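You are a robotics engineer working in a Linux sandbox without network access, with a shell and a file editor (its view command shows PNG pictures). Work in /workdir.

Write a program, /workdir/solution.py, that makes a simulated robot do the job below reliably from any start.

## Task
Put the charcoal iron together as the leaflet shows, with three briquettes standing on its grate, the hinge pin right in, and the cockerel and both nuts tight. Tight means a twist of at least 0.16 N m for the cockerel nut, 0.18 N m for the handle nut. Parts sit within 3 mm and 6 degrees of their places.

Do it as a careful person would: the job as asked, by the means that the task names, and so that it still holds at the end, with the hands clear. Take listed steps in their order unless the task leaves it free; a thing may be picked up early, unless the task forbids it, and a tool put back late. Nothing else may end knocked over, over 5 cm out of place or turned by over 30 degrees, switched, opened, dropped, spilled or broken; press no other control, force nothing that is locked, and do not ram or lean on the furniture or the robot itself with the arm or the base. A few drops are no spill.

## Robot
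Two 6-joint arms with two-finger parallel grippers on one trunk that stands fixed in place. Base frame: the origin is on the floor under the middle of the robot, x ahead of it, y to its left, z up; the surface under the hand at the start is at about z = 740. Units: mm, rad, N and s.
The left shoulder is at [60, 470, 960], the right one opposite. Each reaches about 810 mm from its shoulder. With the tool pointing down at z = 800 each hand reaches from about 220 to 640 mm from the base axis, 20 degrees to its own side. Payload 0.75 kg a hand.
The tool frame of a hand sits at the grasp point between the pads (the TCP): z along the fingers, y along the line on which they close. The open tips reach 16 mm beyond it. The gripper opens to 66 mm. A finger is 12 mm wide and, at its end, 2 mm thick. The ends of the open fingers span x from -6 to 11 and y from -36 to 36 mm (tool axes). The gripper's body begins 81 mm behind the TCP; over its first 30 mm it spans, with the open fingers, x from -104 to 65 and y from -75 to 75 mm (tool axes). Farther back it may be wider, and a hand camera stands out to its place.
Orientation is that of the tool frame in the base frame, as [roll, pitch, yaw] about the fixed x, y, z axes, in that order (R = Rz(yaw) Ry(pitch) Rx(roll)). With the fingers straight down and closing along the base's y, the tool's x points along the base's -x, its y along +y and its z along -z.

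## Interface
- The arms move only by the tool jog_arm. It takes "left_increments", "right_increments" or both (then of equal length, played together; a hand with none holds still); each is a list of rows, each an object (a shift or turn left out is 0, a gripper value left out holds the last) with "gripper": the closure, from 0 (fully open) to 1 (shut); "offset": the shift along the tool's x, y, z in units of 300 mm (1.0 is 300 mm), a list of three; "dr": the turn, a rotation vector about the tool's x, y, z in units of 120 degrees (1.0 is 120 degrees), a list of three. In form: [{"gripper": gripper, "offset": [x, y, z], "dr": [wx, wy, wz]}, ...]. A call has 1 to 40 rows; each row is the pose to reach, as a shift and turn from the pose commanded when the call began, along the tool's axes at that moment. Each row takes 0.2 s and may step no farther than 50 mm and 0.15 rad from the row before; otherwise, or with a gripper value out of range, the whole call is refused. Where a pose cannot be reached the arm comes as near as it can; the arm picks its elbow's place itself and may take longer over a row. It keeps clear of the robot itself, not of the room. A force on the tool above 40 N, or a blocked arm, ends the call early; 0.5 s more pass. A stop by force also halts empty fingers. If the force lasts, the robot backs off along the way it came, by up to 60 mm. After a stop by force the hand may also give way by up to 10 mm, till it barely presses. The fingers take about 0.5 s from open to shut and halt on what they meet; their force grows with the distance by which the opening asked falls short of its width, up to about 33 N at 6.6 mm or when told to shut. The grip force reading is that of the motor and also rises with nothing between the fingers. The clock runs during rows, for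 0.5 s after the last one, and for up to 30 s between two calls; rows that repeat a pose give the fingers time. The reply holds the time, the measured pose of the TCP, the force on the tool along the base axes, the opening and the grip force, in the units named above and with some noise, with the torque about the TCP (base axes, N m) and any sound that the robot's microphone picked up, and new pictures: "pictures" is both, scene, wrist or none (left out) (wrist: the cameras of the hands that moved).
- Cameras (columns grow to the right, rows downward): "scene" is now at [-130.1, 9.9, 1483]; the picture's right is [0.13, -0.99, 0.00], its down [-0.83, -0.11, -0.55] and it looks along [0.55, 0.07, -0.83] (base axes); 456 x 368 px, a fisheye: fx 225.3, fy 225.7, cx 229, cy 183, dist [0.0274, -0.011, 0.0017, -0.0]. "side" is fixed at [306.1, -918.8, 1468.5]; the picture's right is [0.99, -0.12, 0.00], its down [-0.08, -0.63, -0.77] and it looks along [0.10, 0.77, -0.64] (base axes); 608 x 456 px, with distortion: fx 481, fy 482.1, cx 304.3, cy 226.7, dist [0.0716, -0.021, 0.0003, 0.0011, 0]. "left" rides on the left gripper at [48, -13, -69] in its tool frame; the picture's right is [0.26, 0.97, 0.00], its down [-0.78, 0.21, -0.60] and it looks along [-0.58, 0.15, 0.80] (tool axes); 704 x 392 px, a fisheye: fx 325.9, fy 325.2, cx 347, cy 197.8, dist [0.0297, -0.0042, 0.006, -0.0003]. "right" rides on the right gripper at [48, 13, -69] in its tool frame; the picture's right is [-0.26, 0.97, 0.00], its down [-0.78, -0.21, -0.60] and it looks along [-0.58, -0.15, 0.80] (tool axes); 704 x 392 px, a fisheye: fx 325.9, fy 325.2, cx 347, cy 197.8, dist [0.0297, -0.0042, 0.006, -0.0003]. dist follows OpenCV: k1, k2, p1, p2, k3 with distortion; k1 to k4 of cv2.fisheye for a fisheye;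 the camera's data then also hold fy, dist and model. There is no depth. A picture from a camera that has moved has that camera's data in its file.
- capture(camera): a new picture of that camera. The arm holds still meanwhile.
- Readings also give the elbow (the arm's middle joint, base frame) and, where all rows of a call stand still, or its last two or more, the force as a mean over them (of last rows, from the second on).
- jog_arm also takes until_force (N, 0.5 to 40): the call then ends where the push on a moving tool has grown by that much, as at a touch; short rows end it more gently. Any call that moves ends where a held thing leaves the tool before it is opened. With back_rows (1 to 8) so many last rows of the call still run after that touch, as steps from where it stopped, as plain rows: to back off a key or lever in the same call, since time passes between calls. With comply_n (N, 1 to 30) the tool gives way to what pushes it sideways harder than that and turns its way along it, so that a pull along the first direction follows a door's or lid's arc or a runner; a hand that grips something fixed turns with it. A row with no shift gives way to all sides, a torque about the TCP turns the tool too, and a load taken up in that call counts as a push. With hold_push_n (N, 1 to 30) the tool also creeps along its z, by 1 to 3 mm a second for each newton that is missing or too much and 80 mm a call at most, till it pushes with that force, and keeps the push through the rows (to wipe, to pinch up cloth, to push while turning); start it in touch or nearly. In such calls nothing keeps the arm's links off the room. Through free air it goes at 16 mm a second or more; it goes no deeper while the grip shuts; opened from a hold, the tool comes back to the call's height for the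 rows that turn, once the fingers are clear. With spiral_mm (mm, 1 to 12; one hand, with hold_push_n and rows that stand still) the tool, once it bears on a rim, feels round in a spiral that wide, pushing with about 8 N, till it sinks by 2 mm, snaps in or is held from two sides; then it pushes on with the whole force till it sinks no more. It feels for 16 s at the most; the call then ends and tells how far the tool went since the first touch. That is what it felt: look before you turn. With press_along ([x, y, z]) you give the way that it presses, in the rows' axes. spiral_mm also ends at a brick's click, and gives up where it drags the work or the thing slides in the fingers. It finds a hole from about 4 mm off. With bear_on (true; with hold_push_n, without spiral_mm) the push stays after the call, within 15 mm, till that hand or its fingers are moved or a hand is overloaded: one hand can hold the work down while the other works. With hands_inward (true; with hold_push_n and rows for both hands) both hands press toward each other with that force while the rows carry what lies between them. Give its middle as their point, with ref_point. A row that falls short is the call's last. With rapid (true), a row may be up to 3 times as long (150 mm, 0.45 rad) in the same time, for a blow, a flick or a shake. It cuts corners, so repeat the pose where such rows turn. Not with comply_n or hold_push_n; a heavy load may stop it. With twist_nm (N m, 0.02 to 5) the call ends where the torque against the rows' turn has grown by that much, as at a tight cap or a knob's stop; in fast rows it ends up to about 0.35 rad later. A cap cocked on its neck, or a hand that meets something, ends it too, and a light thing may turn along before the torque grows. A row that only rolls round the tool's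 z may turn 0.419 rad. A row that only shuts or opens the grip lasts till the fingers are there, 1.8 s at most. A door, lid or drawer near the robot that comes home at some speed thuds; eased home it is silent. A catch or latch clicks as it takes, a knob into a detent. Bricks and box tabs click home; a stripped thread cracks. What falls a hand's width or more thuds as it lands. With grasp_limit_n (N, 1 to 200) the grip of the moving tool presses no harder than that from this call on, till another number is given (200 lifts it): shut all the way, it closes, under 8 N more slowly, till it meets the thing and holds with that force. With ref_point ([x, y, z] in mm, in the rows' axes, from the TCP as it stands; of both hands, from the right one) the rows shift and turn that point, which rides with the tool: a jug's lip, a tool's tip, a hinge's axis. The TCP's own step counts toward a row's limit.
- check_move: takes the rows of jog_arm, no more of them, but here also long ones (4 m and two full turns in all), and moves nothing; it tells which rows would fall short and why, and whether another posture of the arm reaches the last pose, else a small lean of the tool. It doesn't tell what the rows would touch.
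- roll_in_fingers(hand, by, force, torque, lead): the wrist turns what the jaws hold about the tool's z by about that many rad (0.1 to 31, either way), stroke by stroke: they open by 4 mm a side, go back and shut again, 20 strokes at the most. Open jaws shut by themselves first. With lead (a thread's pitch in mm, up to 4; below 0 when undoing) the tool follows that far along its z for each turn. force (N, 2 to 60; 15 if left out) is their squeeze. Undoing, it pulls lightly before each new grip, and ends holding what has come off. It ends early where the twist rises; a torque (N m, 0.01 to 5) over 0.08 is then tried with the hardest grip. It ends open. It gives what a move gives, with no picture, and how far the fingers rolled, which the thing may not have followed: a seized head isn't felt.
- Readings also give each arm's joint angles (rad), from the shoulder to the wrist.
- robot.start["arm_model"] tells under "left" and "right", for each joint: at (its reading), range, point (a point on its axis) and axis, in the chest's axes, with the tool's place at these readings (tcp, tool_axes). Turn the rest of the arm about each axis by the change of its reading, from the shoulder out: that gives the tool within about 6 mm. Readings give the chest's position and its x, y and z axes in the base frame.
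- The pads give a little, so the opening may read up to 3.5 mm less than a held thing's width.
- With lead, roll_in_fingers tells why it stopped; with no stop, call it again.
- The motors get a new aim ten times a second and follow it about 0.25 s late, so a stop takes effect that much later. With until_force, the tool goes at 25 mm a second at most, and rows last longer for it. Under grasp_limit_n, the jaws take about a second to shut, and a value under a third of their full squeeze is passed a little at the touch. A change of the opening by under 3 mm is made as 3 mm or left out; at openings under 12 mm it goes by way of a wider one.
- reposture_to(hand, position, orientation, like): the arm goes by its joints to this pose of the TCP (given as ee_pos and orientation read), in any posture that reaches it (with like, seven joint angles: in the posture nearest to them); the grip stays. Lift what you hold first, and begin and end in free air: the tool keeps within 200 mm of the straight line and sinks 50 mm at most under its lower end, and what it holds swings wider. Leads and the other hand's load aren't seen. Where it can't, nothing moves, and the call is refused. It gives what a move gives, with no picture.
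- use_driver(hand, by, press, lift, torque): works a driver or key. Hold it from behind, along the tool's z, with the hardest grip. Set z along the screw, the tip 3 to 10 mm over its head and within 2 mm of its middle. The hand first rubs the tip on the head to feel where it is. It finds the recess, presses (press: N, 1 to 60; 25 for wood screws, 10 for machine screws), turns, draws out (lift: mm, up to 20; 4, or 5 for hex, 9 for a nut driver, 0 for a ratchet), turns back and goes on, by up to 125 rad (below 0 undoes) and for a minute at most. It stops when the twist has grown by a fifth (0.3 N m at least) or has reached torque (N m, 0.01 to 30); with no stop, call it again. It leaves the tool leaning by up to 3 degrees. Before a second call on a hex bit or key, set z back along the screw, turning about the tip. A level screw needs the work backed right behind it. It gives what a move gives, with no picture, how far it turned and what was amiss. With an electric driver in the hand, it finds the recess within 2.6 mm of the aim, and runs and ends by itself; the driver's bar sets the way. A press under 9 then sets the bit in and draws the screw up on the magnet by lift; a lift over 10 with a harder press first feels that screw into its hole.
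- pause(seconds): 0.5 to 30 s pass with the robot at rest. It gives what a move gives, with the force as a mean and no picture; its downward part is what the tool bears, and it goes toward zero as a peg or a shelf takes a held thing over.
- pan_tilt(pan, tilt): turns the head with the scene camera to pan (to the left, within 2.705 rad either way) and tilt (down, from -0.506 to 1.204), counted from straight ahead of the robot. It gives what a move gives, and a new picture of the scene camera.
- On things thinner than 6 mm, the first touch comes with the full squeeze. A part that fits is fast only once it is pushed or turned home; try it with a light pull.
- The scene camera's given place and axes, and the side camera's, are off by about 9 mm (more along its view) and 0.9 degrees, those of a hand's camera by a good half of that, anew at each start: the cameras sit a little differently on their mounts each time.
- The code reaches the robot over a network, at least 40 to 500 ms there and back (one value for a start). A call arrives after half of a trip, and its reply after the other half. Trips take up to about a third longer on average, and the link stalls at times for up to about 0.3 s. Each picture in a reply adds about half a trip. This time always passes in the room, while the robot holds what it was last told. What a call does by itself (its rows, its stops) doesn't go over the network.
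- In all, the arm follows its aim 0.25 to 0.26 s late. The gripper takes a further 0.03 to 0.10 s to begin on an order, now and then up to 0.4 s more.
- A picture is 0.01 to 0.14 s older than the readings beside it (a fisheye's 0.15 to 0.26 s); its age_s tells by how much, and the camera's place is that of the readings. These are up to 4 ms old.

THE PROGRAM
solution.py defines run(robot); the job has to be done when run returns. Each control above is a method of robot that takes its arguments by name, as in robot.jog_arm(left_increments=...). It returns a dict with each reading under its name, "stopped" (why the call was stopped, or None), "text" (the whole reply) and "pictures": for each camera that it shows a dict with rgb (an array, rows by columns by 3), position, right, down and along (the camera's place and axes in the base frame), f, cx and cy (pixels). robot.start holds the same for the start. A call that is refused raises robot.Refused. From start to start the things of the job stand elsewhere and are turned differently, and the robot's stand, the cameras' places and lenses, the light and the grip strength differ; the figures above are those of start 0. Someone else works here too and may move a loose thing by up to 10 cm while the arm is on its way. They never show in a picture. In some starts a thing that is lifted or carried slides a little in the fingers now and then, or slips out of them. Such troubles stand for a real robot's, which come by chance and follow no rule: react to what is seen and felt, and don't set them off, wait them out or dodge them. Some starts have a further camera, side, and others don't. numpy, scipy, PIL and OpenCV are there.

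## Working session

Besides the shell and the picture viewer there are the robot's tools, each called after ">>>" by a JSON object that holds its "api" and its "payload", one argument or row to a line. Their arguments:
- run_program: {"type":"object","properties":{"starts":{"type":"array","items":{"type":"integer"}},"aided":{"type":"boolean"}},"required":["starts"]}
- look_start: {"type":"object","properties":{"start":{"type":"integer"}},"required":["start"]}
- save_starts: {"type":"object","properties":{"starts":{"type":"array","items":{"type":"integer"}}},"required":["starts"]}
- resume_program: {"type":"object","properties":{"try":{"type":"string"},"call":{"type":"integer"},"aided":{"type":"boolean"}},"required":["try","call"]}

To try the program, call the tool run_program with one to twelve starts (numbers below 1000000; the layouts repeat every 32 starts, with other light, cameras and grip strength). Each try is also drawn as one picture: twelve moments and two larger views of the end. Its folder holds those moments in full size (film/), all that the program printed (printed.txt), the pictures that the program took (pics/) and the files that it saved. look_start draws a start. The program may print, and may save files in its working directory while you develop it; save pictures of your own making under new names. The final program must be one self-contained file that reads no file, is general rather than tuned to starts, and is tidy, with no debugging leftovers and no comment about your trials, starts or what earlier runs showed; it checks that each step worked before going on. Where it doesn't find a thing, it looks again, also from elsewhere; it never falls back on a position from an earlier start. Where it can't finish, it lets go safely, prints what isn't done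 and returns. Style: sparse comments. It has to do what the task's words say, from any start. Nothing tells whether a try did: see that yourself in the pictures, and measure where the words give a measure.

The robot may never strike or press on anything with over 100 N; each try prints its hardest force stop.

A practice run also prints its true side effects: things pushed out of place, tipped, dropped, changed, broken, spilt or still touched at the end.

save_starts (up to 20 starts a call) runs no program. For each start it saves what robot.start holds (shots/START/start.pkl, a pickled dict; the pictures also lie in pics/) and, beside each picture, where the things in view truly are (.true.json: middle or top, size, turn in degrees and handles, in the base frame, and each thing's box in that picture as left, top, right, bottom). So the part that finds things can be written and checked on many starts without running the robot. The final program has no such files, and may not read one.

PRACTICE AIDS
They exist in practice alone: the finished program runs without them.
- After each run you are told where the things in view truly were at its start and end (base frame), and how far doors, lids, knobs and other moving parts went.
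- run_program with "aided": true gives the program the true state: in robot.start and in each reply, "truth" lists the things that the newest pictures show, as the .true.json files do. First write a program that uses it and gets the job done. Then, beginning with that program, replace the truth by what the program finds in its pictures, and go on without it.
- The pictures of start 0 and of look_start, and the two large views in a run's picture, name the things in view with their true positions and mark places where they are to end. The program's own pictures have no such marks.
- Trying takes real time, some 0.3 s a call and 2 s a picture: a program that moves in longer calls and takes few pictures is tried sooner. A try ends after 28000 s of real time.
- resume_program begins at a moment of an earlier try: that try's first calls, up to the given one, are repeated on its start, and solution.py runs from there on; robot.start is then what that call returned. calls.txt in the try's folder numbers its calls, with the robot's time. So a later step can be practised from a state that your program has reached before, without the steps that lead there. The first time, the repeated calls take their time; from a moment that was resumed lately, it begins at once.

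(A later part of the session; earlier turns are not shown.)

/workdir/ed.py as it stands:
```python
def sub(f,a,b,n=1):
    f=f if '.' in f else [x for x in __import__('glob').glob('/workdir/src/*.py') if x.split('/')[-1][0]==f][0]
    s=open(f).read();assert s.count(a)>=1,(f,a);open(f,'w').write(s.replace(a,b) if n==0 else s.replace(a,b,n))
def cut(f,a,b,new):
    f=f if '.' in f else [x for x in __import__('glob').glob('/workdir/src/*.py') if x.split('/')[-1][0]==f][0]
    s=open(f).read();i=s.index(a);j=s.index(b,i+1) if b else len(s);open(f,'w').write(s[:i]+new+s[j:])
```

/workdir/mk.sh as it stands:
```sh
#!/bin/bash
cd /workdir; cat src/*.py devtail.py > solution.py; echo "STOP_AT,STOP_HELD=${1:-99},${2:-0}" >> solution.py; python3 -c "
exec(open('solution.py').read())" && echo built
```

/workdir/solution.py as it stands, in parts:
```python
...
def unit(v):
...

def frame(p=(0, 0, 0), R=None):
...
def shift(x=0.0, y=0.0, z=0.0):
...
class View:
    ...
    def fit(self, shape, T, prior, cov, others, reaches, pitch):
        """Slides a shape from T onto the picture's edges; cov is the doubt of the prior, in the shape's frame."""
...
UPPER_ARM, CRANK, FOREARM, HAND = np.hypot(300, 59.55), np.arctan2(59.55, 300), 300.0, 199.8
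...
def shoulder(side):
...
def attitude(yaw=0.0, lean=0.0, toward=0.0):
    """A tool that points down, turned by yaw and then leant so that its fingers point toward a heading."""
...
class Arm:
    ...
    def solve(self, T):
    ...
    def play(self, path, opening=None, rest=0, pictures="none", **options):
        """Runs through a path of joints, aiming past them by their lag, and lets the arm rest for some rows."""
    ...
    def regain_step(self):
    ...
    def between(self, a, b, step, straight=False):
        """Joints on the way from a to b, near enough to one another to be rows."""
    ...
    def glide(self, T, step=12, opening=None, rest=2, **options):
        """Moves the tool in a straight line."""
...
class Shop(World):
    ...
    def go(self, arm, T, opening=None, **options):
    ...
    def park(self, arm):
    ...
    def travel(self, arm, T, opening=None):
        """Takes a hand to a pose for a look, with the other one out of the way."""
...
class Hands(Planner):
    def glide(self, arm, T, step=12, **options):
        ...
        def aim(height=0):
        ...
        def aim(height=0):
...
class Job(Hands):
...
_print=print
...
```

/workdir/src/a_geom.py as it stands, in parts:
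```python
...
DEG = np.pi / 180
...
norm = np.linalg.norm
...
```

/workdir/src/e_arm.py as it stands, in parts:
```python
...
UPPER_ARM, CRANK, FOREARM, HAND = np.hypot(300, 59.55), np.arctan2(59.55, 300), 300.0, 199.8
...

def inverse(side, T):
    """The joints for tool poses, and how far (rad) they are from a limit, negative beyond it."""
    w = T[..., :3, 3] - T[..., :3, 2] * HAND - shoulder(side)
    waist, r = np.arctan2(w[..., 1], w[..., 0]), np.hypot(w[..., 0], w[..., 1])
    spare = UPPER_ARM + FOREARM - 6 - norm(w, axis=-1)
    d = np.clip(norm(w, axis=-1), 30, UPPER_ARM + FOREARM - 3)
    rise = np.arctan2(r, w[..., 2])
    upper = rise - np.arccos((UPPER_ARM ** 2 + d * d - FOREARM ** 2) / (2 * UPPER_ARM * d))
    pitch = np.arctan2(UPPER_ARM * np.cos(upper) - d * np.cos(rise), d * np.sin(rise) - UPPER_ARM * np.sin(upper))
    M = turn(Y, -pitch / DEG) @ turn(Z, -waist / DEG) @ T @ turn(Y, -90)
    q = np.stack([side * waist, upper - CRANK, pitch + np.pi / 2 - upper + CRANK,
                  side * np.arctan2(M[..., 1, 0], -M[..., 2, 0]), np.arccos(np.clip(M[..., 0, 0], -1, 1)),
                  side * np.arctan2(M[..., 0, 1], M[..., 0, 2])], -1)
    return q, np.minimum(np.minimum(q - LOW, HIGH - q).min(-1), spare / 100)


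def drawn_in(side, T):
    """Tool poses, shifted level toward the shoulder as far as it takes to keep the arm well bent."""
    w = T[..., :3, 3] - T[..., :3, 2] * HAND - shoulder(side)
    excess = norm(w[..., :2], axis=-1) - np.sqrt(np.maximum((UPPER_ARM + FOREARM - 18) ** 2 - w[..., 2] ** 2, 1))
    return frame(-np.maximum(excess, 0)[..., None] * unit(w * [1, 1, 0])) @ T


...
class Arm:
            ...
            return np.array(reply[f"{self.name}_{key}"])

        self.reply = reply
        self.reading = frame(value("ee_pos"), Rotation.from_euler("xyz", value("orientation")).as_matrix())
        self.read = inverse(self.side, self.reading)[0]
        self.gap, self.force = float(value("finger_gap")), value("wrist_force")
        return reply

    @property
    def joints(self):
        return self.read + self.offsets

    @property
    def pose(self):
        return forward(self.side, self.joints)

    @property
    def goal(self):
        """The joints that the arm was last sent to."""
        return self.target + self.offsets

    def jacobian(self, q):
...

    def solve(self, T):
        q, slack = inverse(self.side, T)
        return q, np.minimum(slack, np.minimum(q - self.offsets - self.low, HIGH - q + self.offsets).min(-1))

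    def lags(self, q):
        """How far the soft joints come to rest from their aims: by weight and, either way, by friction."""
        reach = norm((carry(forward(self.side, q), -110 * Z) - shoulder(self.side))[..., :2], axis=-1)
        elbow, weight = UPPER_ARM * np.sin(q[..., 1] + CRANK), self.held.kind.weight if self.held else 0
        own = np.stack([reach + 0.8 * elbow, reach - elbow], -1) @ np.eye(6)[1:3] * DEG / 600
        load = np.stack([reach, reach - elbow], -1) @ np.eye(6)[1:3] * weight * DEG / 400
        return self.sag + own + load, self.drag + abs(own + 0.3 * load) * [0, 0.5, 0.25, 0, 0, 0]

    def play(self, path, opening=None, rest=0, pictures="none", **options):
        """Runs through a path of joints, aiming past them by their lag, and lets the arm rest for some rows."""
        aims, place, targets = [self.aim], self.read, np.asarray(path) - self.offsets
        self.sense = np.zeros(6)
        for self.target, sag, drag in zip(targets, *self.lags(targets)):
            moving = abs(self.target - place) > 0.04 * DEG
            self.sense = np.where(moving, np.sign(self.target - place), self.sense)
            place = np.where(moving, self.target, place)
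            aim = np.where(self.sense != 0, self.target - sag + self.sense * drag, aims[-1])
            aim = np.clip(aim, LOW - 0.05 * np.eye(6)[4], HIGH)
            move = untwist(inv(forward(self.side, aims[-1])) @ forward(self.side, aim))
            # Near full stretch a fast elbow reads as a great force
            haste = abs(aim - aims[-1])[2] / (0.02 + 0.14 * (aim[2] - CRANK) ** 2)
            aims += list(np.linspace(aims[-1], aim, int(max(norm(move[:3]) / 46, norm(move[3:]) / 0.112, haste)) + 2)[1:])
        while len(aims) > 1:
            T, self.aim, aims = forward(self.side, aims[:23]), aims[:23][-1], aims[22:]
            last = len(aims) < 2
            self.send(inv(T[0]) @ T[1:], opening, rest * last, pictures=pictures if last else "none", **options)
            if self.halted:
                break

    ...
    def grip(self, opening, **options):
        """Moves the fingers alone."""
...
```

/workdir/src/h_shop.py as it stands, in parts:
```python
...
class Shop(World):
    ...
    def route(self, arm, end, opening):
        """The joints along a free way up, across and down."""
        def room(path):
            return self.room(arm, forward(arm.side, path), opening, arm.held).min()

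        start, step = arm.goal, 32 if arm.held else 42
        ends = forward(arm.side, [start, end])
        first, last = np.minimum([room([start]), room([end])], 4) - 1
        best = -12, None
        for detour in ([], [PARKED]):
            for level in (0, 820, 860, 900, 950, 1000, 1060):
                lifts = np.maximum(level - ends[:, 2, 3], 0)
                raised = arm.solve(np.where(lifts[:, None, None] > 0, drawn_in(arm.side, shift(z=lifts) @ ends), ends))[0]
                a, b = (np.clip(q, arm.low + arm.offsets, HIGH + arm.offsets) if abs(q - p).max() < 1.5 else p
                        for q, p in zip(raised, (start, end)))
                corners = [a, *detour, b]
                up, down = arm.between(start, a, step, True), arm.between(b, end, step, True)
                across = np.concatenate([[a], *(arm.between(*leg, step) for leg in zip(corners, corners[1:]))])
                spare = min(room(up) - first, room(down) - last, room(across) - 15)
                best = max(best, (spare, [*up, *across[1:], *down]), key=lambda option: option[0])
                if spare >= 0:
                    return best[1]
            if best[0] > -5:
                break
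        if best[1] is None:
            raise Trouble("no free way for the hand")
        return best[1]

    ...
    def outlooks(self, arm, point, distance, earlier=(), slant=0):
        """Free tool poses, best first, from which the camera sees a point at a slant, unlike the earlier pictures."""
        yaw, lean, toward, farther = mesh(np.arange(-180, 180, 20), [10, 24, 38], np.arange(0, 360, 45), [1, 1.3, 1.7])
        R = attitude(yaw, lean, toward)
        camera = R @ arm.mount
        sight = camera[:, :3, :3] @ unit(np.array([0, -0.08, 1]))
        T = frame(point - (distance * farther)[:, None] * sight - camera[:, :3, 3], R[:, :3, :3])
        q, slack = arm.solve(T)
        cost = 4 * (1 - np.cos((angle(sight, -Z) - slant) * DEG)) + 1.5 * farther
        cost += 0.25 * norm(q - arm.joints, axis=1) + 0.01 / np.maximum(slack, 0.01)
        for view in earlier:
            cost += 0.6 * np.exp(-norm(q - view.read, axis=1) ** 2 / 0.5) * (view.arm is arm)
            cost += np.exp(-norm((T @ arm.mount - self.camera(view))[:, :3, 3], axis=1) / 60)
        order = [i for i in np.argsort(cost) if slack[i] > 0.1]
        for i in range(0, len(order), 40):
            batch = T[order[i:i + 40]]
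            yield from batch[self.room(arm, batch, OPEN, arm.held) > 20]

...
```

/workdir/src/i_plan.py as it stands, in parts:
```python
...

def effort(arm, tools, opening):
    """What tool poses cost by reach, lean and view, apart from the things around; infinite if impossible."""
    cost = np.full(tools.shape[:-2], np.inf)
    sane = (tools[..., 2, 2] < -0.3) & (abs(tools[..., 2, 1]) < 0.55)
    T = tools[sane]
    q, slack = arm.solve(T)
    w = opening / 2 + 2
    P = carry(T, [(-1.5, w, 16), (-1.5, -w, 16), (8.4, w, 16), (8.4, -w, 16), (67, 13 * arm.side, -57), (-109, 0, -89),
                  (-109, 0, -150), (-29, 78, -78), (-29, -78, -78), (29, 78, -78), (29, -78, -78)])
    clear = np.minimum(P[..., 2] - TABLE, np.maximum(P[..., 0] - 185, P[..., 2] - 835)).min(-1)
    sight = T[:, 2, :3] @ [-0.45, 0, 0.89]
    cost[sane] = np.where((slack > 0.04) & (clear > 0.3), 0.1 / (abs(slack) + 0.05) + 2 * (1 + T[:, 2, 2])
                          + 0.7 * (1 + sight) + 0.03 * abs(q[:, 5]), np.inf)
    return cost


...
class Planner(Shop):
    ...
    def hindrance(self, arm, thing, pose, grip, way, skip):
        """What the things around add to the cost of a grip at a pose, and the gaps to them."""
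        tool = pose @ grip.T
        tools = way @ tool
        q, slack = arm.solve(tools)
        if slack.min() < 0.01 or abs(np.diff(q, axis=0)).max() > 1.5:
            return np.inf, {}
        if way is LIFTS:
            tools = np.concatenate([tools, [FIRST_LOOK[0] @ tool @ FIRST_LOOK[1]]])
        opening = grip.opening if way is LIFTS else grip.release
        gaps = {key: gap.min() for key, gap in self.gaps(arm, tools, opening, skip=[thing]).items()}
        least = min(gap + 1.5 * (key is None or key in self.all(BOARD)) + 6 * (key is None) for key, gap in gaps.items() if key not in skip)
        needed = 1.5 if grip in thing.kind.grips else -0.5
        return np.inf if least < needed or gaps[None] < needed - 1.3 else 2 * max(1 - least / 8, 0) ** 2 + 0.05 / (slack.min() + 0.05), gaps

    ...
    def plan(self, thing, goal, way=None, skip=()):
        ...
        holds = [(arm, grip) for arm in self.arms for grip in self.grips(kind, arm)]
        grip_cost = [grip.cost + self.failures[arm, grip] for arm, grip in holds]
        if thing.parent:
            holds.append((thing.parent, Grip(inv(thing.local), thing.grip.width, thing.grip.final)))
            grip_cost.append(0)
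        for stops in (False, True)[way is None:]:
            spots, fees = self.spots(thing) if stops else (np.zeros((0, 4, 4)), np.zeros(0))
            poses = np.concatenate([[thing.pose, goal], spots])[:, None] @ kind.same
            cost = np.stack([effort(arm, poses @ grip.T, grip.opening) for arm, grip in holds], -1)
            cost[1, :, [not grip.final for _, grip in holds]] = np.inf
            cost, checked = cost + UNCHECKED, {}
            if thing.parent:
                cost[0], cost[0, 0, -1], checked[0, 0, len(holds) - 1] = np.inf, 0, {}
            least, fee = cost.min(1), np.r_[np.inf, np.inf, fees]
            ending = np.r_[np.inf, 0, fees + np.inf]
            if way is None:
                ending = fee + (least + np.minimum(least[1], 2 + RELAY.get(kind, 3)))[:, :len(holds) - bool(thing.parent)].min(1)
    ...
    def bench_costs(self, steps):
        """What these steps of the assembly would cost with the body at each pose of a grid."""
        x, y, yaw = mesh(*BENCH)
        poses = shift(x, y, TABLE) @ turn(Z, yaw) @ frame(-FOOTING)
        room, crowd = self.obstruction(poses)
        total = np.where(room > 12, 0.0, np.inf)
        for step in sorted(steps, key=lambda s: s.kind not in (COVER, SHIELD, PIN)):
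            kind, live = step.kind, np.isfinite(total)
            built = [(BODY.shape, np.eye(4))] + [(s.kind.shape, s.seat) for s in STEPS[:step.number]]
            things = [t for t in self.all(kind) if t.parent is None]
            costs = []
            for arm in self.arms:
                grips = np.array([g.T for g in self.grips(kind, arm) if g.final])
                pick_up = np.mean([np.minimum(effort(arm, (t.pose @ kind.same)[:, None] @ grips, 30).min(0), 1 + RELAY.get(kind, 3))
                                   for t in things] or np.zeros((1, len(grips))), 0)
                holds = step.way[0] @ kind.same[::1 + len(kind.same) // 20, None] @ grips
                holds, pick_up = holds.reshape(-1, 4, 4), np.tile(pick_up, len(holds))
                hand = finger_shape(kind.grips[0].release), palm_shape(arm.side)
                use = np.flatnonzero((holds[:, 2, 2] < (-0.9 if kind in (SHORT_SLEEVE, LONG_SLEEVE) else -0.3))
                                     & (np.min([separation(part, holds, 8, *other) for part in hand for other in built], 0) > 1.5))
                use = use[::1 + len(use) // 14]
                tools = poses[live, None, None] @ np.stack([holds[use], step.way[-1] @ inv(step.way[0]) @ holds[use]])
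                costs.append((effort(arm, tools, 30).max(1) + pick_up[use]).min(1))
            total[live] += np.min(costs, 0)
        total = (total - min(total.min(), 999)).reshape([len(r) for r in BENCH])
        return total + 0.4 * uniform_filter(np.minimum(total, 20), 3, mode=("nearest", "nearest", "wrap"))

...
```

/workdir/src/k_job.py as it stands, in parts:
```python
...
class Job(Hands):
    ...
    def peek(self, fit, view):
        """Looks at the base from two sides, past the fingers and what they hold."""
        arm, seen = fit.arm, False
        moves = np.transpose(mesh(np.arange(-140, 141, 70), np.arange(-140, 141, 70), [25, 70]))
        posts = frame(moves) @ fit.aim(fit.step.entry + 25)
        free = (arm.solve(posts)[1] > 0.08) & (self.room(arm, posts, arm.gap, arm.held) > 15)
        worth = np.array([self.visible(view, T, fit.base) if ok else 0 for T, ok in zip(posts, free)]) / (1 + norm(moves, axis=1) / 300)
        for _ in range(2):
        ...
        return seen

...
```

>>> {"api": "resume_program", "payload": {
  "try": "016_start18",
  "call": 355
}}

```text
start 18: the program ran to its end; ended at 938 s after 44 calls; force stops 8, the hardest at 40 N; side effects: ci lid is still touched; picture: runs/021_start18/film.png
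truly, at the start (base frame, mm): charcoal iron body middle [465.0, -89.0, 787.0], turned 143.0 degrees; air shutter middle [395.0, -275.0, 754.0], turned -74.0 degrees; fire grate middle [471.0, 208.0, 768.0], turned -90.0 degrees; charcoal briquette middle [590.0, 337.0, 762.0], turned 25.0 degrees; charcoal briquette middle [672.0, 141.0, 762.0], turned -62.0 degrees; charcoal briquette middle [623.0, 72.0, 762.0], turned 22.0 degrees; iron lid middle [342.0, 212.0, 792.0], turned -88.0 degrees; hinge pin middle [431.0, -470.0, 756.0], turned -90.0 degrees; heat shield middle [569.0, -364.0, 759.0], turned -102.0 degrees; wooden handle middle [292.0, -53.0, 752.0], turned 98.0 degrees; short sleeve middle [536.0, -240.0, 750.0], turned 153.0 degrees; long sleeve middle [266.0, -248.0, 759.0], turned -112.0 degrees; short sleeve middle [609.0, -250.0, 750.0], turned -23.0 degrees; long sleeve middle [281.0, -367.0, 759.0], turned -60.0 degrees; cockerel nut middle [389.0, -539.0, 753.0], turned 39.0 degrees; handle nut middle [459.0, -568.0, 747.0], turned 115.0 degrees
truly, at the end (base frame, mm): charcoal iron body middle [323.0, 5.0, 787.0], turned 79.0 degrees; air shutter middle [303.0, -100.0, 779.0], turned 79.0 degrees; fire grate middle [319.0, -10.0, 780.0], turned 79.0 degrees; charcoal briquette middle [311.0, -58.0, 783.0], turned 79.0 degrees; charcoal briquette middle [320.0, -12.0, 783.0], turned -101.0 degrees; charcoal briquette middle [329.0, 34.0, 783.0], turned 19.0 degrees; iron lid middle [316.0, 19.0, 914.0], turned 79.0 degrees; hinge pin middle [431.0, -470.0, 756.0], turned -90.0 degrees; heat shield middle [569.0, -364.0, 759.0], turned -102.0 degrees; wooden handle middle [427.0, 421.0, 752.0], turned -30.0 degrees; short sleeve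 middle [536.0, -240.0, 750.0], turned 153.0 degrees; long sleeve middle [266.0, -248.0, 759.0], turned -112.0 degrees; short sleeve middle [609.0, -250.0, 750.0], turned -23.0 degrees; long sleeve middle [281.0, -367.0, 759.0], turned -60.0 degrees; cockerel nut middle [389.0, -539.0, 753.0], turned 39.0 degrees; handle nut middle [459.0, -568.0, 747.0], turned 115.0 degrees
resume 020_start18/ck/355.npy 0.0
x 9 False [82. 74.] stopped in row 5 ( [-6.6 12.4 -6.6] [289. -18. 895.]
x 13 False [84. 70.] stopped in row 5 ( [-4.6 10.5 -6.5] [294. -20. 894.]
x 18 False [83. 73.] stopped in row 5 ( [-4.7 12.7 -6.7] [292. -16. 890.]
x 24 False [83. 72.] stopped in row 4 ( [-3.9  8.9 -7.1] [293. -14. 885.]
rad 9 False [83. 72.] stopped in row 4 ( [-5.5  9.4 -6.1] [311.  -7. 888.]
rad 13 False [83. 73.] stopped in row 4 ( [-4.1  7.6 -6.1] [310.  -6. 886.]
rad 18 False [83. 72.] stopped in row 4 ( [-5.7 10.9 -6.5] [310.  -6. 885.]
rad 24 False [83. 73.] stopped in row 4 ( [-4.9  9.9 -6.8] [310.  -4. 883.]
fitted 5 calls 399 t 938.4 cpu 11
```

```bash
cd /workdir; export OMP_NUM_THREADS=1; ./mk.sh 8 1; cat >> solution.py <<'E'
def _exp(self,fit):
    def trial(arm,A,u,r,step):
        S=shoulder(arm.side);T=A.copy();T[:2,3]=S[:2]+r*u[:2]
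        arm.regain_step();arm.play(arm.between(arm.goal,arm.solve(T)[0],25),rest=1);q0=arm.read[2]-CRANK;h0=arm.halted
        arm.regain_step();arm.glide(frame(-60*u)@T,step,rest=0)
        _print(arm.name[0],r,step,h0,'bend %.2f'%q0,(arm.reply['stopped'] or '')[:17],arm.force,round(arm.reading[2,3]))
    arm=fit.arm;A=shift(z=40)@fit.aim(42);u=unit((A[:3,3]-shoulder(-1))*[1,1,0])
    self.travel(arm,shift(-20,60)@A)
    for r in (440,470,495,515,530,545): trial(arm,A,u,r,25)
    self.park(arm);arm=self.arms[1];A=shift(400,-100,930)@attitude(0);self.go(arm,A);u=unit((A[:3,3]-shoulder(1))*[1,1,0])
    for r in (530,550,562,572): trial(arm,A,u,r,30)
    raise Stop
Job.approach=_exp
E
```

```text
built
```

>>> {"api": "resume_program", "payload": {
  "try": "016_start18",
  "call": 355
}}

```text
start 18: the program ran to its end; ended at 954 s after 46 calls; force stops 1, the hardest at 40 N; side effects: ci lid is still touched; picture: runs/022_start18/film.png
truly, at the start (base frame, mm): charcoal iron body middle [465.0, -89.0, 787.0], turned 143.0 degrees; air shutter middle [395.0, -275.0, 754.0], turned -74.0 degrees; fire grate middle [471.0, 208.0, 768.0], turned -90.0 degrees; charcoal briquette middle [590.0, 337.0, 762.0], turned 25.0 degrees; charcoal briquette middle [672.0, 141.0, 762.0], turned -62.0 degrees; charcoal briquette middle [623.0, 72.0, 762.0], turned 22.0 degrees; iron lid middle [342.0, 212.0, 792.0], turned -88.0 degrees; hinge pin middle [431.0, -470.0, 756.0], turned -90.0 degrees; heat shield middle [569.0, -364.0, 759.0], turned -102.0 degrees; wooden handle middle [292.0, -53.0, 752.0], turned 98.0 degrees; short sleeve middle [536.0, -240.0, 750.0], turned 153.0 degrees; long sleeve middle [266.0, -248.0, 759.0], turned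 -112.0 degrees; short sleeve middle [609.0, -250.0, 750.0], turned -23.0 degrees; long sleeve middle [281.0, -367.0, 759.0], turned -60.0 degrees; cockerel nut middle [389.0, -539.0, 753.0], turned 39.0 degrees; handle nut middle [459.0, -568.0, 747.0], turned 115.0 degrees
truly, at the end (base frame, mm): charcoal iron body middle [322.0, 5.0, 787.0], turned 79.0 degrees; air shutter middle [302.0, -99.0, 779.0], turned 79.0 degrees; fire grate middle [319.0, -9.0, 780.0], turned 79.0 degrees; charcoal briquette middle [310.0, -58.0, 783.0], turned 79.0 degrees; charcoal briquette middle [320.0, -11.0, 783.0], turned -101.0 degrees; charcoal briquette middle [329.0, 34.0, 783.0], turned 19.0 degrees; iron lid middle [376.0, 439.0, 1118.0], turned 175.0 degrees; hinge pin middle [431.0, -470.0, 756.0], turned -90.0 degrees; heat shield middle [569.0, -364.0, 759.0], turned -102.0 degrees; wooden handle middle [427.0, 421.0, 752.0], turned -30.0 degrees; short sleeve middle [536.0, -240.0, 750.0], turned 153.0 degrees; long sleeve middle [266.0, -248.0, 759.0], turned -112.0 degrees; short sleeve middle [609.0, -250.0, 750.0], turned -23.0 degrees; long sleeve middle [281.0, -367.0, 759.0], turned -60.0 degrees; cockerel nut middle [389.0, -539.0, 753.0], turned 39.0 degrees; handle nut middle [459.0, -568.0, 747.0], turned 115.0 degrees
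resume 021_start18/ck/355.npy 0.0
l 440 25 False bend 1.36  [ 3.5 -7.4 -5.8] 924
l 470 25 False bend 1.20  [ 4.8 -8.9 -6.8] 923
l 495 25 False bend 1.05  [ 5.6 -9.3 -6.2] 924
l 515 25 False bend 0.93  [  5.4 -10.1  -6.5] 924
l 530 25 False bend 0.81  [  5.9 -10.2  -6.3] 923
l 545 25 False bend 0.69 stopped in row 4  [-4.1  9.4 -5.5] 879
r 530 30 False bend 0.81  [7.4 8.7 0.2] 930
r 550 30 False bend 0.62  [ 7.2  8.3 -0.1] 929
r 562 30 False bend 0.48  [7.4 8.9 0.2] 930
r 572 30 False bend 0.32  [ 9.3 10.1  0.4] 929
fitted 5 calls 401 t 953.6 cpu 11
```

```bash
cd /workdir; export OMP_NUM_THREADS=1; python3 - <<'E'
from ed import *
sub('e','''def inverse(side, T):
''','''def span(weight):
    """How far the wrist may go from the shoulder. Farther out, a load makes the joints' friction read as a blow."""
    return UPPER_ARM + FOREARM - 6 - 150 * weight ** 2


def inverse(side, T, weight=0.0):
''')
sub('e','spare = UPPER_ARM + FOREARM - 6 - norm(w, axis=-1)','spare = span(weight) - norm(w, axis=-1)')
sub('e','def drawn_in(side, T):','def drawn_in(side, T, weight):')
sub('e','(UPPER_ARM + FOREARM - 18) ** 2','(span(weight) - 12) ** 2')
sub('e','''    def solve(self, T):
        q, slack = inverse(self.side, T)
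''','''    def solve(self, T, weight=0.0):
        q, slack = inverse(self.side, T, weight)
''')
sub('e','''    @property
    def goal(self):''','''    @property
    def weight(self):
        return self.held.kind.weight if self.held else 0.0

    @property
    def goal(self):''')
sub('e','''        elbow, weight = UPPER_ARM * np.sin(q[..., 1] + CRANK), self.held.kind.weight if self.held else 0
''','''        elbow = UPPER_ARM * np.sin(q[..., 1] + CRANK)
''')
sub('e','* weight * DEG / 400','* self.weight * DEG / 400')
cut('e','            # Near full stretch','            aims += list','')
sub('e',', norm(move[3:]) / 0.112, haste))',', norm(move[3:]) / 0.112))')
sub('h','''                raised = arm.solve(np.where(lifts[:, None, None] > 0, drawn_in(arm.side, shift(z=lifts) @ ends), ends))[0]''','''                raised = drawn_in(arm.side, shift(z=lifts) @ ends, arm.weight)
                raised = arm.solve(np.where(lifts[:, None, None] > 0, raised, ends))[0]''')
sub('k','(arm.solve(posts)[1] > 0.08)','(arm.solve(posts, arm.weight)[1] > 0.05)')
sub('i','def effort(arm, tools, opening):','def effort(arm, tools, opening, weight=0.0):')
sub('i','''    q, slack = arm.solve(T)
    w = ''','''    q, slack = arm.solve(T, weight)
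    w = ''')
sub('i','q, slack = arm.solve(tools)\n        if slack','q, slack = arm.solve(tools, thing.kind.weight)\n        if slack')
sub('i','effort(arm, poses @ grip.T, grip.opening) for','effort(arm, poses @ grip.T, grip.opening, kind.weight) for')
sub('i','effort(arm, (t.pose @ kind.same)[:, None] @ grips, 30)','effort(arm, (t.pose @ kind.same)[:, None] @ grips, 30, kind.weight)')
sub('i','costs.append((effort(arm, tools, 30)','costs.append((effort(arm, tools, 30, kind.weight)')
E
./mk.sh 8 1; (python3 t12.py 1,2,4,5,6,8,9,12,15,18,23,27 > v/o1 2>&1 &)
```

```text
built
```

>>> {"api": "resume_program", "payload": {
  "try": "016_start18",
  "call": 355
}}

```text
start 18: the program ran to its end; ended at 1368 s after 208 calls; force stops 0; side effects: none; picture: runs/023_start18/film.png
truly, at the start (base frame, mm): charcoal iron body middle [465.0, -89.0, 787.0], turned 143.0 degrees; air shutter middle [395.0, -275.0, 754.0], turned -74.0 degrees; fire grate middle [471.0, 208.0, 768.0], turned -90.0 degrees; charcoal briquette middle [590.0, 337.0, 762.0], turned 25.0 degrees; charcoal briquette middle [672.0, 141.0, 762.0], turned -62.0 degrees; charcoal briquette middle [623.0, 72.0, 762.0], turned 22.0 degrees; iron lid middle [342.0, 212.0, 792.0], turned -88.0 degrees; hinge pin middle [431.0, -470.0, 756.0], turned -90.0 degrees; heat shield middle [569.0, -364.0, 759.0], turned -102.0 degrees; wooden handle middle [292.0, -53.0, 752.0], turned 98.0 degrees; short sleeve middle [536.0, -240.0, 750.0], turned 153.0 degrees; long sleeve middle [266.0, -248.0, 759.0], turned -112.0 degrees; short sleeve middle [609.0, -250.0, 750.0], turned -23.0 degrees; long sleeve middle [281.0, -367.0, 759.0], turned -60.0 degrees; cockerel nut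 middle [389.0, -539.0, 753.0], turned 39.0 degrees; handle nut middle [459.0, -568.0, 747.0], turned 115.0 degrees
truly, at the end (base frame, mm): charcoal iron body middle [325.0, -85.0, 787.0], turned 101.0 degrees; air shutter middle [346.0, -189.0, 779.0], turned 101.0 degrees; fire grate middle [327.0, -100.0, 780.0], turned 101.0 degrees; charcoal briquette middle [337.0, -148.0, 783.0], turned 101.0 degrees; charcoal briquette middle [329.0, -101.0, 783.0], turned -79.0 degrees; iron lid middle [326.0, -85.0, 870.0], turned 101.0 degrees; hinge pin middle [353.0, -194.0, 825.0], turned 101.0 degrees; heat shield middle [569.0, -364.0, 759.0], turned -102.0 degrees; wooden handle middle [427.0, 421.0, 752.0], turned -30.0 degrees; short sleeve middle [536.0, -240.0, 750.0], turned 153.0 degrees; long sleeve middle [266.0, -248.0, 759.0], turned -112.0 degrees; short sleeve middle [609.0, -250.0, 750.0], turned -23.0 degrees; long sleeve middle [281.0, -367.0, 759.0], turned -60.0 degrees; cockerel nut middle [549.0, -537.0, 749.0], turned -154.0 degrees; handle nut middle [459.0, -568.0, 747.0], turned 115.0 degrees; handle nut middle [618.0, -515.0, 747.0], turned 88.0 degrees
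resume 022_start18/ck/355.npy 0.0
434 1058s Trouble: the lid stuck 15 mm from its seat
526 1281s Trouble: the cockerel was not gripped well
536 1306s Trouble: the cockerel was not gripped well
537 1308s Trouble: there is no room to grip the cockerel
562 1365s Trouble: the cockerel was not gripped well
563 1368s Trouble: there is no room to grip the cockerel
ke
    self.grasp(thing, link.arm, link.grip, link.same)
    ~~~~~~~~~~^^^^^^^^^^^^^^^^^^^^^^^^^^^^^^^^^^^^^^^
  File "solution.py", line 1771, in grasp
    self.reach(thing, arm, grip, same)
    ~~~~~~~~~~^^^^^^^^^^^^^^^^^^^^^^^^
  File "solution.py", line 1750, in reach
    raise Trouble(f"there is no room to grip the {thing.kind.name}")
<run_path>.Trouble: there is no room to grip the cockerel

fitted 7 calls 563 t 1368.1 cpu 42
```

```bash
cd /workdir; cat v/o1; cut -c1-170 runs/023_start18/trace.txt | grep -v "^ " | grep -v "== CK" | sed -n '2,100p'
```

```text
1 [506.  66.]87 | ln6c1 ln5c2 ->[356.  96.]84 4.7/4.7 | ln5c1 rn5c2 ->[341. -48.]84 2.1/0.9 10
2 [578.  42.]-94 | ln14c0 ln15c2 ->[362.  88.]79 4.8/4.2 | ln8c2 ->[317. -24.]89 2.3/1.6 8
4 [533. -11.]-95 | ln16c2 ln12c3 ->[337.  91.]92 3.8/3.7 | ln5c1 rn4c1 ->[326. -42.]92 1.5/1.5 8
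5 [521.  20.]-166 | ln4c0 ln14c1 ln2c1 ->[351. 117.]84 8.9/8.8 | ln7c1 ->[313.  19.]84 6.4/5.4 7
6 [540.  21.]-136 | rn6c0 ln16c2 ->[411. 128.]89 8.6/8.5 | ln7c1 rn2c2 ->[366.   2.]89 6.1/6.1 6
8 [392. 236.]-171 | ln7c0 ln16c0 ln4c0 ->[408. 125.]-23 11.0/10.0 | ln7c1 ln4c2 ->[359. -31.]-23 6.7/6.7 6
9 [570.  32.]-89 | ln16c2 ->[423.  93.]-21 7.7/5.3 | ln2c0 ln9c2 ->[378. -38.]-21 3.7/2.8 6
12 [523.  20.]62 | ln8c1 ln6c2 ->[362.  93.]98 11.5/11.4 | ln3c2 rn6c3 ->[364. -41.]90 6.7/4.5 6
15 [485.  93.]140 | ln8c0 ln5c1 ->[332.  75.]81 5.6/5.6 |  ->[332.  75.]81 5.2/4.7 7
18 [470. -93.]143 | rn10c0 ln7c2 ->[333.  62.]87 4.6/3.4 | rn12c1 ->[ 370. -114.]87 0.5/0.1 7
23 [532. -78.]36 | rn12c0 ln10c1 ln4c2 ->[324.  72.]91 3.3/3.3 | rn11c2 ->[326. -93.]91 0.5/0.2 7
27 [619.  89.]-89 | ln8c1 ln13c2 ln8c2 ln3c2 ->[390. 153.]81 8.0/8.0 | ln2c1 ln1c1 ln4c1 ->[368.  66.]81 5.7/5.5 5
358 862s look l body:0.72[ 0.7 -0.4 -0.7][-0.3 -0.3  0.1]
359 864s look l body:0.67[ 1.3 -1.2 -2. ][-0.3 -0.3  0.3]
360 866s look l body:0.67[-1.   0.1  1.1][-0.3  0.1 -0.1]
362 868s reached l gap14.2 F[-2.  3.  3.] [ 0.4 -0.6  1. ]
363 870s close l gap4.0 F[-0.  2.  6.] w4.0
364 874s drag l gap4.0 F[  3. -10.  -4.] [11.3  9.8  1.2] [ 0.1 -0.5 -0.2] None
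365 876s drag l gap4.0 F[  0. -12.  -5.] [17.3 15.5  1.4] [-0.  -0.9  1.9] None
369 884s look l body:0.57[ 0.6 -0.1 -0.4][-0.1 -0.2  0.2]
370 888s look l body:0.73[ 0.6  0.1 -0.4][ 0.  -0.3  0.1]
370 888s dragged [353.  46.]34 hand [354.  45.]34 plan [361.  49.]37
370 888s drags [353.  46.]34 l[146. -42.]n7->[339.  93.]81c1
370 888s plan lid[340. 270. 791.] l0@[340. 270.] l0@[400. 330.]
372 898s look l lid:0.77[ 0.2  0.2 -0.2][ 0.2 -0.2 -0.3]
373 900s look l lid:0.69[ 0.2 -0.2  0. ][ 0.3 -0.  -0.1]
374 902s look l lid:0.63[ 0.1  0.1 -0.1][ 0.1 -0.  -0.1]
376 905s reached l gap27.7 F[ 0. -0.  2.] [-0.   0.3  0.8]
377 906s close l gap17.8 F[0. 0. 4.] w17.8
378 909s look l lid:0.62[-0.1 -0.   0. ][-0.   0.1 -0.1]
378 909s plan lid[340. 269. 844.] l0@[340. 269.] l0@[400. 330.]
379 914s look l lid:0.65[ 0.1 -0.3 -0.3][-0.4 -0.2  0.3]
383 920s bear l gap17.8 F[ 0. -0. 11.] 0.3 [-1.6 -0.2 -3.8]
386 925s look l lid:0.75[-0.   0.7  1.4][0.  0.5 0.1]
386 925s drags [353.  46.]34 l[146. -42.]n7->[338.  93.]81c0
388 935s look l body:0.63[ 0.7 -0.1 -0.4][-0.2 -0.3 -0. ]
389 938s look l body:0.65[ 0.8 -0.1 -0.6][ 0.1 -0.2  0. ]
390 939s look l body:0.68[ 0.5  0.  -0.4][ 0.1 -0.2  0. ]
392 942s reached l gap14.5 F[-1.  0.  2.] [ 0.2 -0.1 -0.3]
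393 943s close l gap4.0 F[-2.  2.  2.] w4.0
394 947s drag l gap4.0 F[ 10. -10.  -4.] [-0.5  2.4 -0.1] [-0.2 -0.4  1.8] None
394 947s drag l gap4.0 F[ 10. -10.  -4.] [-0.5  2.4 -0.1] [-0.2 -0.4  1.8] None
397 952s look l body:0.48[ 0.5 -0.1 -0.4][-0.2 -0.3  0.1]
398 956s look l body:0.78[ 0.2  0.2 -0.5][-0.2 -0.2 -0.3]
398 956s dragged [337.  93.]78 hand [338.  92.]79 plan [338.  93.]81
398 956s drags [337.  93.]78 r[-9. 38.]n2->[332.  73.]86c0
401 971s look r body:0.65[-0.3  0.8  0.7][ 0.2  0.2 -0.2]
402 974s look r body:0.56[-0.1  0.6  0.1][0.2 0.1 0.1]
403 976s look r body:0.57[0.1 0.3 0.1][-0.2 -0.   0.1]
405 979s reached r gap17.8 F[0. 0. 3.] [-0.4 -0.   0.3]
406 980s close r gap7.9 F[1. 4. 5.] w7.5
407 982s drag r gap7.9 F[ 6. 15. -5.] [ 3.1 -5.2  0.7] [ 0.1 -0.3  0.1] None
408 983s drag r gap7.9 F[ 6. 17. -6.] [ 5.7 -7.4  0.7] [ 0.1 -0.7 -0.4] None
411 988s look r body:0.59[-0.1  0.7  0.2][ 0.   0.1 -0.3]
413 996s look r body:0.82[0.1 0.  0.2][-0.3  0.  -0.1]
413 996s dragged [328.  75.]87 hand [328.  76.]87 plan [332.  73.]86
413 996s drags [328.  75.]87
413 996s plan lid[402. 330. 791.] l0@[402. 330.] l0@[328.  80.]
417 1012s look l lid:0.80[-0.3 -0.5  0.7][-0.1  0.3  0.2]
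418 1014s look l lid:0.46[ 0.2 -0.2  0.1][-0.1  0.1 -0. ]
419 1016s look l lid:0.44[-0.1 -0.3  0.1][-0.2  0.1  0.1]
421 1019s reached l gap28.1 F[-5.  2.  3.] [ 0.6  0.  -0.3]
422 1020s close l gap17.8 F[-4.  3.  3.] w17.8
423 1022s look l lid:0.43[-0.5 -0.6  0. ][-0.1 -0.1  0.4]
423 1022s plan lid[401. 330. 846.] l0@[401. 330.] l0@[328.  80.]
424 1028s look l body:- lid:0.47[0.4 0.1 0.4][ 0.3  0.4 -0.1]
425 1031s look l body:0.69[-0.2 -0.9 -0.9][-0.4 -0.   0.1] lid:0.35[ 0.5 -0.1  0.4][ 0.2 -0.3  0.5]
426 1035s look l body:0.67[ 0.3 -1.3 -1.6][-0.2 -0.2  0.1] lid:-
428 1040s look l body:- lid:0.54[ 0.1  0.3 -0.1][ 0.  -0.  -0.3]
429 1042s look l body:- lid:0.55[-0.1  0.1 -0.1][ 0.1  0.1 -0.2]
430 1044s approach l gap17.8 F[-0.  0. -3.] [-0.5  0.7  0.7]
431 1046s slide l gap17.8 F[ 2. -3.  7.] 12.0 [-1.5  1.7 -4. ] 4.0
432 1051s felt l gap17.8 F[ 4. -8. -6.] 12.0 [-2.4  2.9 -4.3] 4.3
433 1056s felt l gap17.8 F[ 5. -9. -3.] 12.0 [-1.1  0.7 -3.4] 3.4
434 1058s !! Trouble: the lid stuck 15 mm from its seat
434 1058s plan lid[329.  80. 897.] l1@[329.  80.] l0@[328.  80.]
435 1060s look l body:- lid:0.58[-0.7  0.3  2. ][ 0.4  1.7 -0.3]
436 1064s look l body:0.72[-0.4 -0.8 -0.8][-0.4  0.1  0.1] lid:0.34[-0.1 -0.1  0.5][ 0.2 -0.1  0.5]
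437 1067s look l body:0.66[ 0.5 -1.  -1.8][-0.3 -0.3 -0.1] lid:-
439 1072s look l body:- lid:0.63[-0.3  0.3 -0.2][ 0.2 -0.  -0.4]
440 1074s look l body:- lid:0.61[-0.3  0.1 -0.2][ 0.1 -0.1 -0.2]
441 1076s approach l gap17.8 F[ 0. -0. -3.] [ 0.  -0.6  0.5]
442 1077s slide l gap17.8 F[ 1.  0. -2.] 12.0 [ 0.3 -0.3 -0.9] 0.9
443 1079s slide l gap17.8 F[-0.  1. -2.] 4.0 [ 0.4 -0.5  0.5] -0.5
445 1082s bear l gap17.8 F[-2.  4.  5.] 0.4 [ 0.1 -0.  -3.9]
448 1087s look l lid:0.69[-0.7  0.8 -0.1][ 0.4 -0.5 -0.3]
448 1087s seated lid[328.  79. 870.] [-0.1  0.6 -0.3] [ 0.4 -0.5 -0.2] score0.69 n826 share0.41
448 1087s drags [328.  75.]87 r[69. -0.]n11->[337. -89.]101c0
452 1104s look r lid:0.78[ 0.5 -0.  -0.5][-0.4 -0.  -0.1]
453 1107s look r lid:0.67[-0.6  0.5 -0.1][-0.1  0.1 -0.1]
454 1108s look r lid:0.67[-0.2  0.2  0.2][-0.   0.1  0. ]
456 1112s reached r gap28.1 F[ 8. 17. -0.] [ 0.2 -0.1 -0.7]
457 1112s close r gap17.8 F[ 4.  8. -0.] w17.8
458 1118s drag r gap17.8 F[ 4. 16.  0.] [ 16.7 -17.2  -0.2] [ 0.3  0.9 -1.9] None
459 1120s drag r gap17.8 F[-1. 15. -0.] [ 23.1 -21.2   0.1] [ 0.5  1.  -3.3] None
463 1127s look r lid:0.64[ 0.4 -0.7 -1. ][0.  0.6 0.2]
464 1131s look r lid:0.64[ 0.1 -0.5  0.1][-0.   0.3  0.3]
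464 1131s dragged [330. -88.]104 hand [330. -87.]104 plan [337. -89.]101
464 1131s drags [330. -88.]104
464 1131s plan hinge pin[ 431. -471.  756.] r0@[ 431. -471.] r0@[ 361. -191.]
466 1138s look r hinge pin:0.52[0.  0.6 0.5][0.5 0.2 2.9]
467 1140s look r hinge pin:0.61[0.3 0.6 0.3][-0.1  0.  -2.6]
468 1142s look r hinge pin:0.62[-0.1  0.2  0.2][ 0.1 -0.2  0.1]
470 1145s reached r gap25.7 F[-5. -0.  3.] [-0.7 -0.4 -0.4]
471 1146s close r gap14.5 F[-6.  0.  2.] w16
472 1148s look r hinge pin:0.51[-0.1 -0.3 -0. ][-1.4 -7.7 -8.3]
472 1148s plan hinge pin[ 430. -471.  811.] r0@[ 430. -471.] r1@[ 361. -191.]
475 1161s look r body:- hinge pin:0.49[0.2 0.1 0.3][-0.1  0.3 -0.7]
476 1165s look r body:0.43[0.6 0.6 0.8][ 0.1 -0.4 -0.3] hinge pin:0.43[ 0.1  0.2 -0.5][-0.9 -6.5 -1.3]
477 1169s look r body:0.45[ 0.2  0.3 -1.4][ 0.2 -0.8 -0.2] hinge pin:0.43[ 0.3  0.1 -0.4][-1.1 -7.1 -1.5]
479 1175s look r body:- hinge pin:0.49[-0.8  0.   0.5][0.7 8.1 5.8]
```

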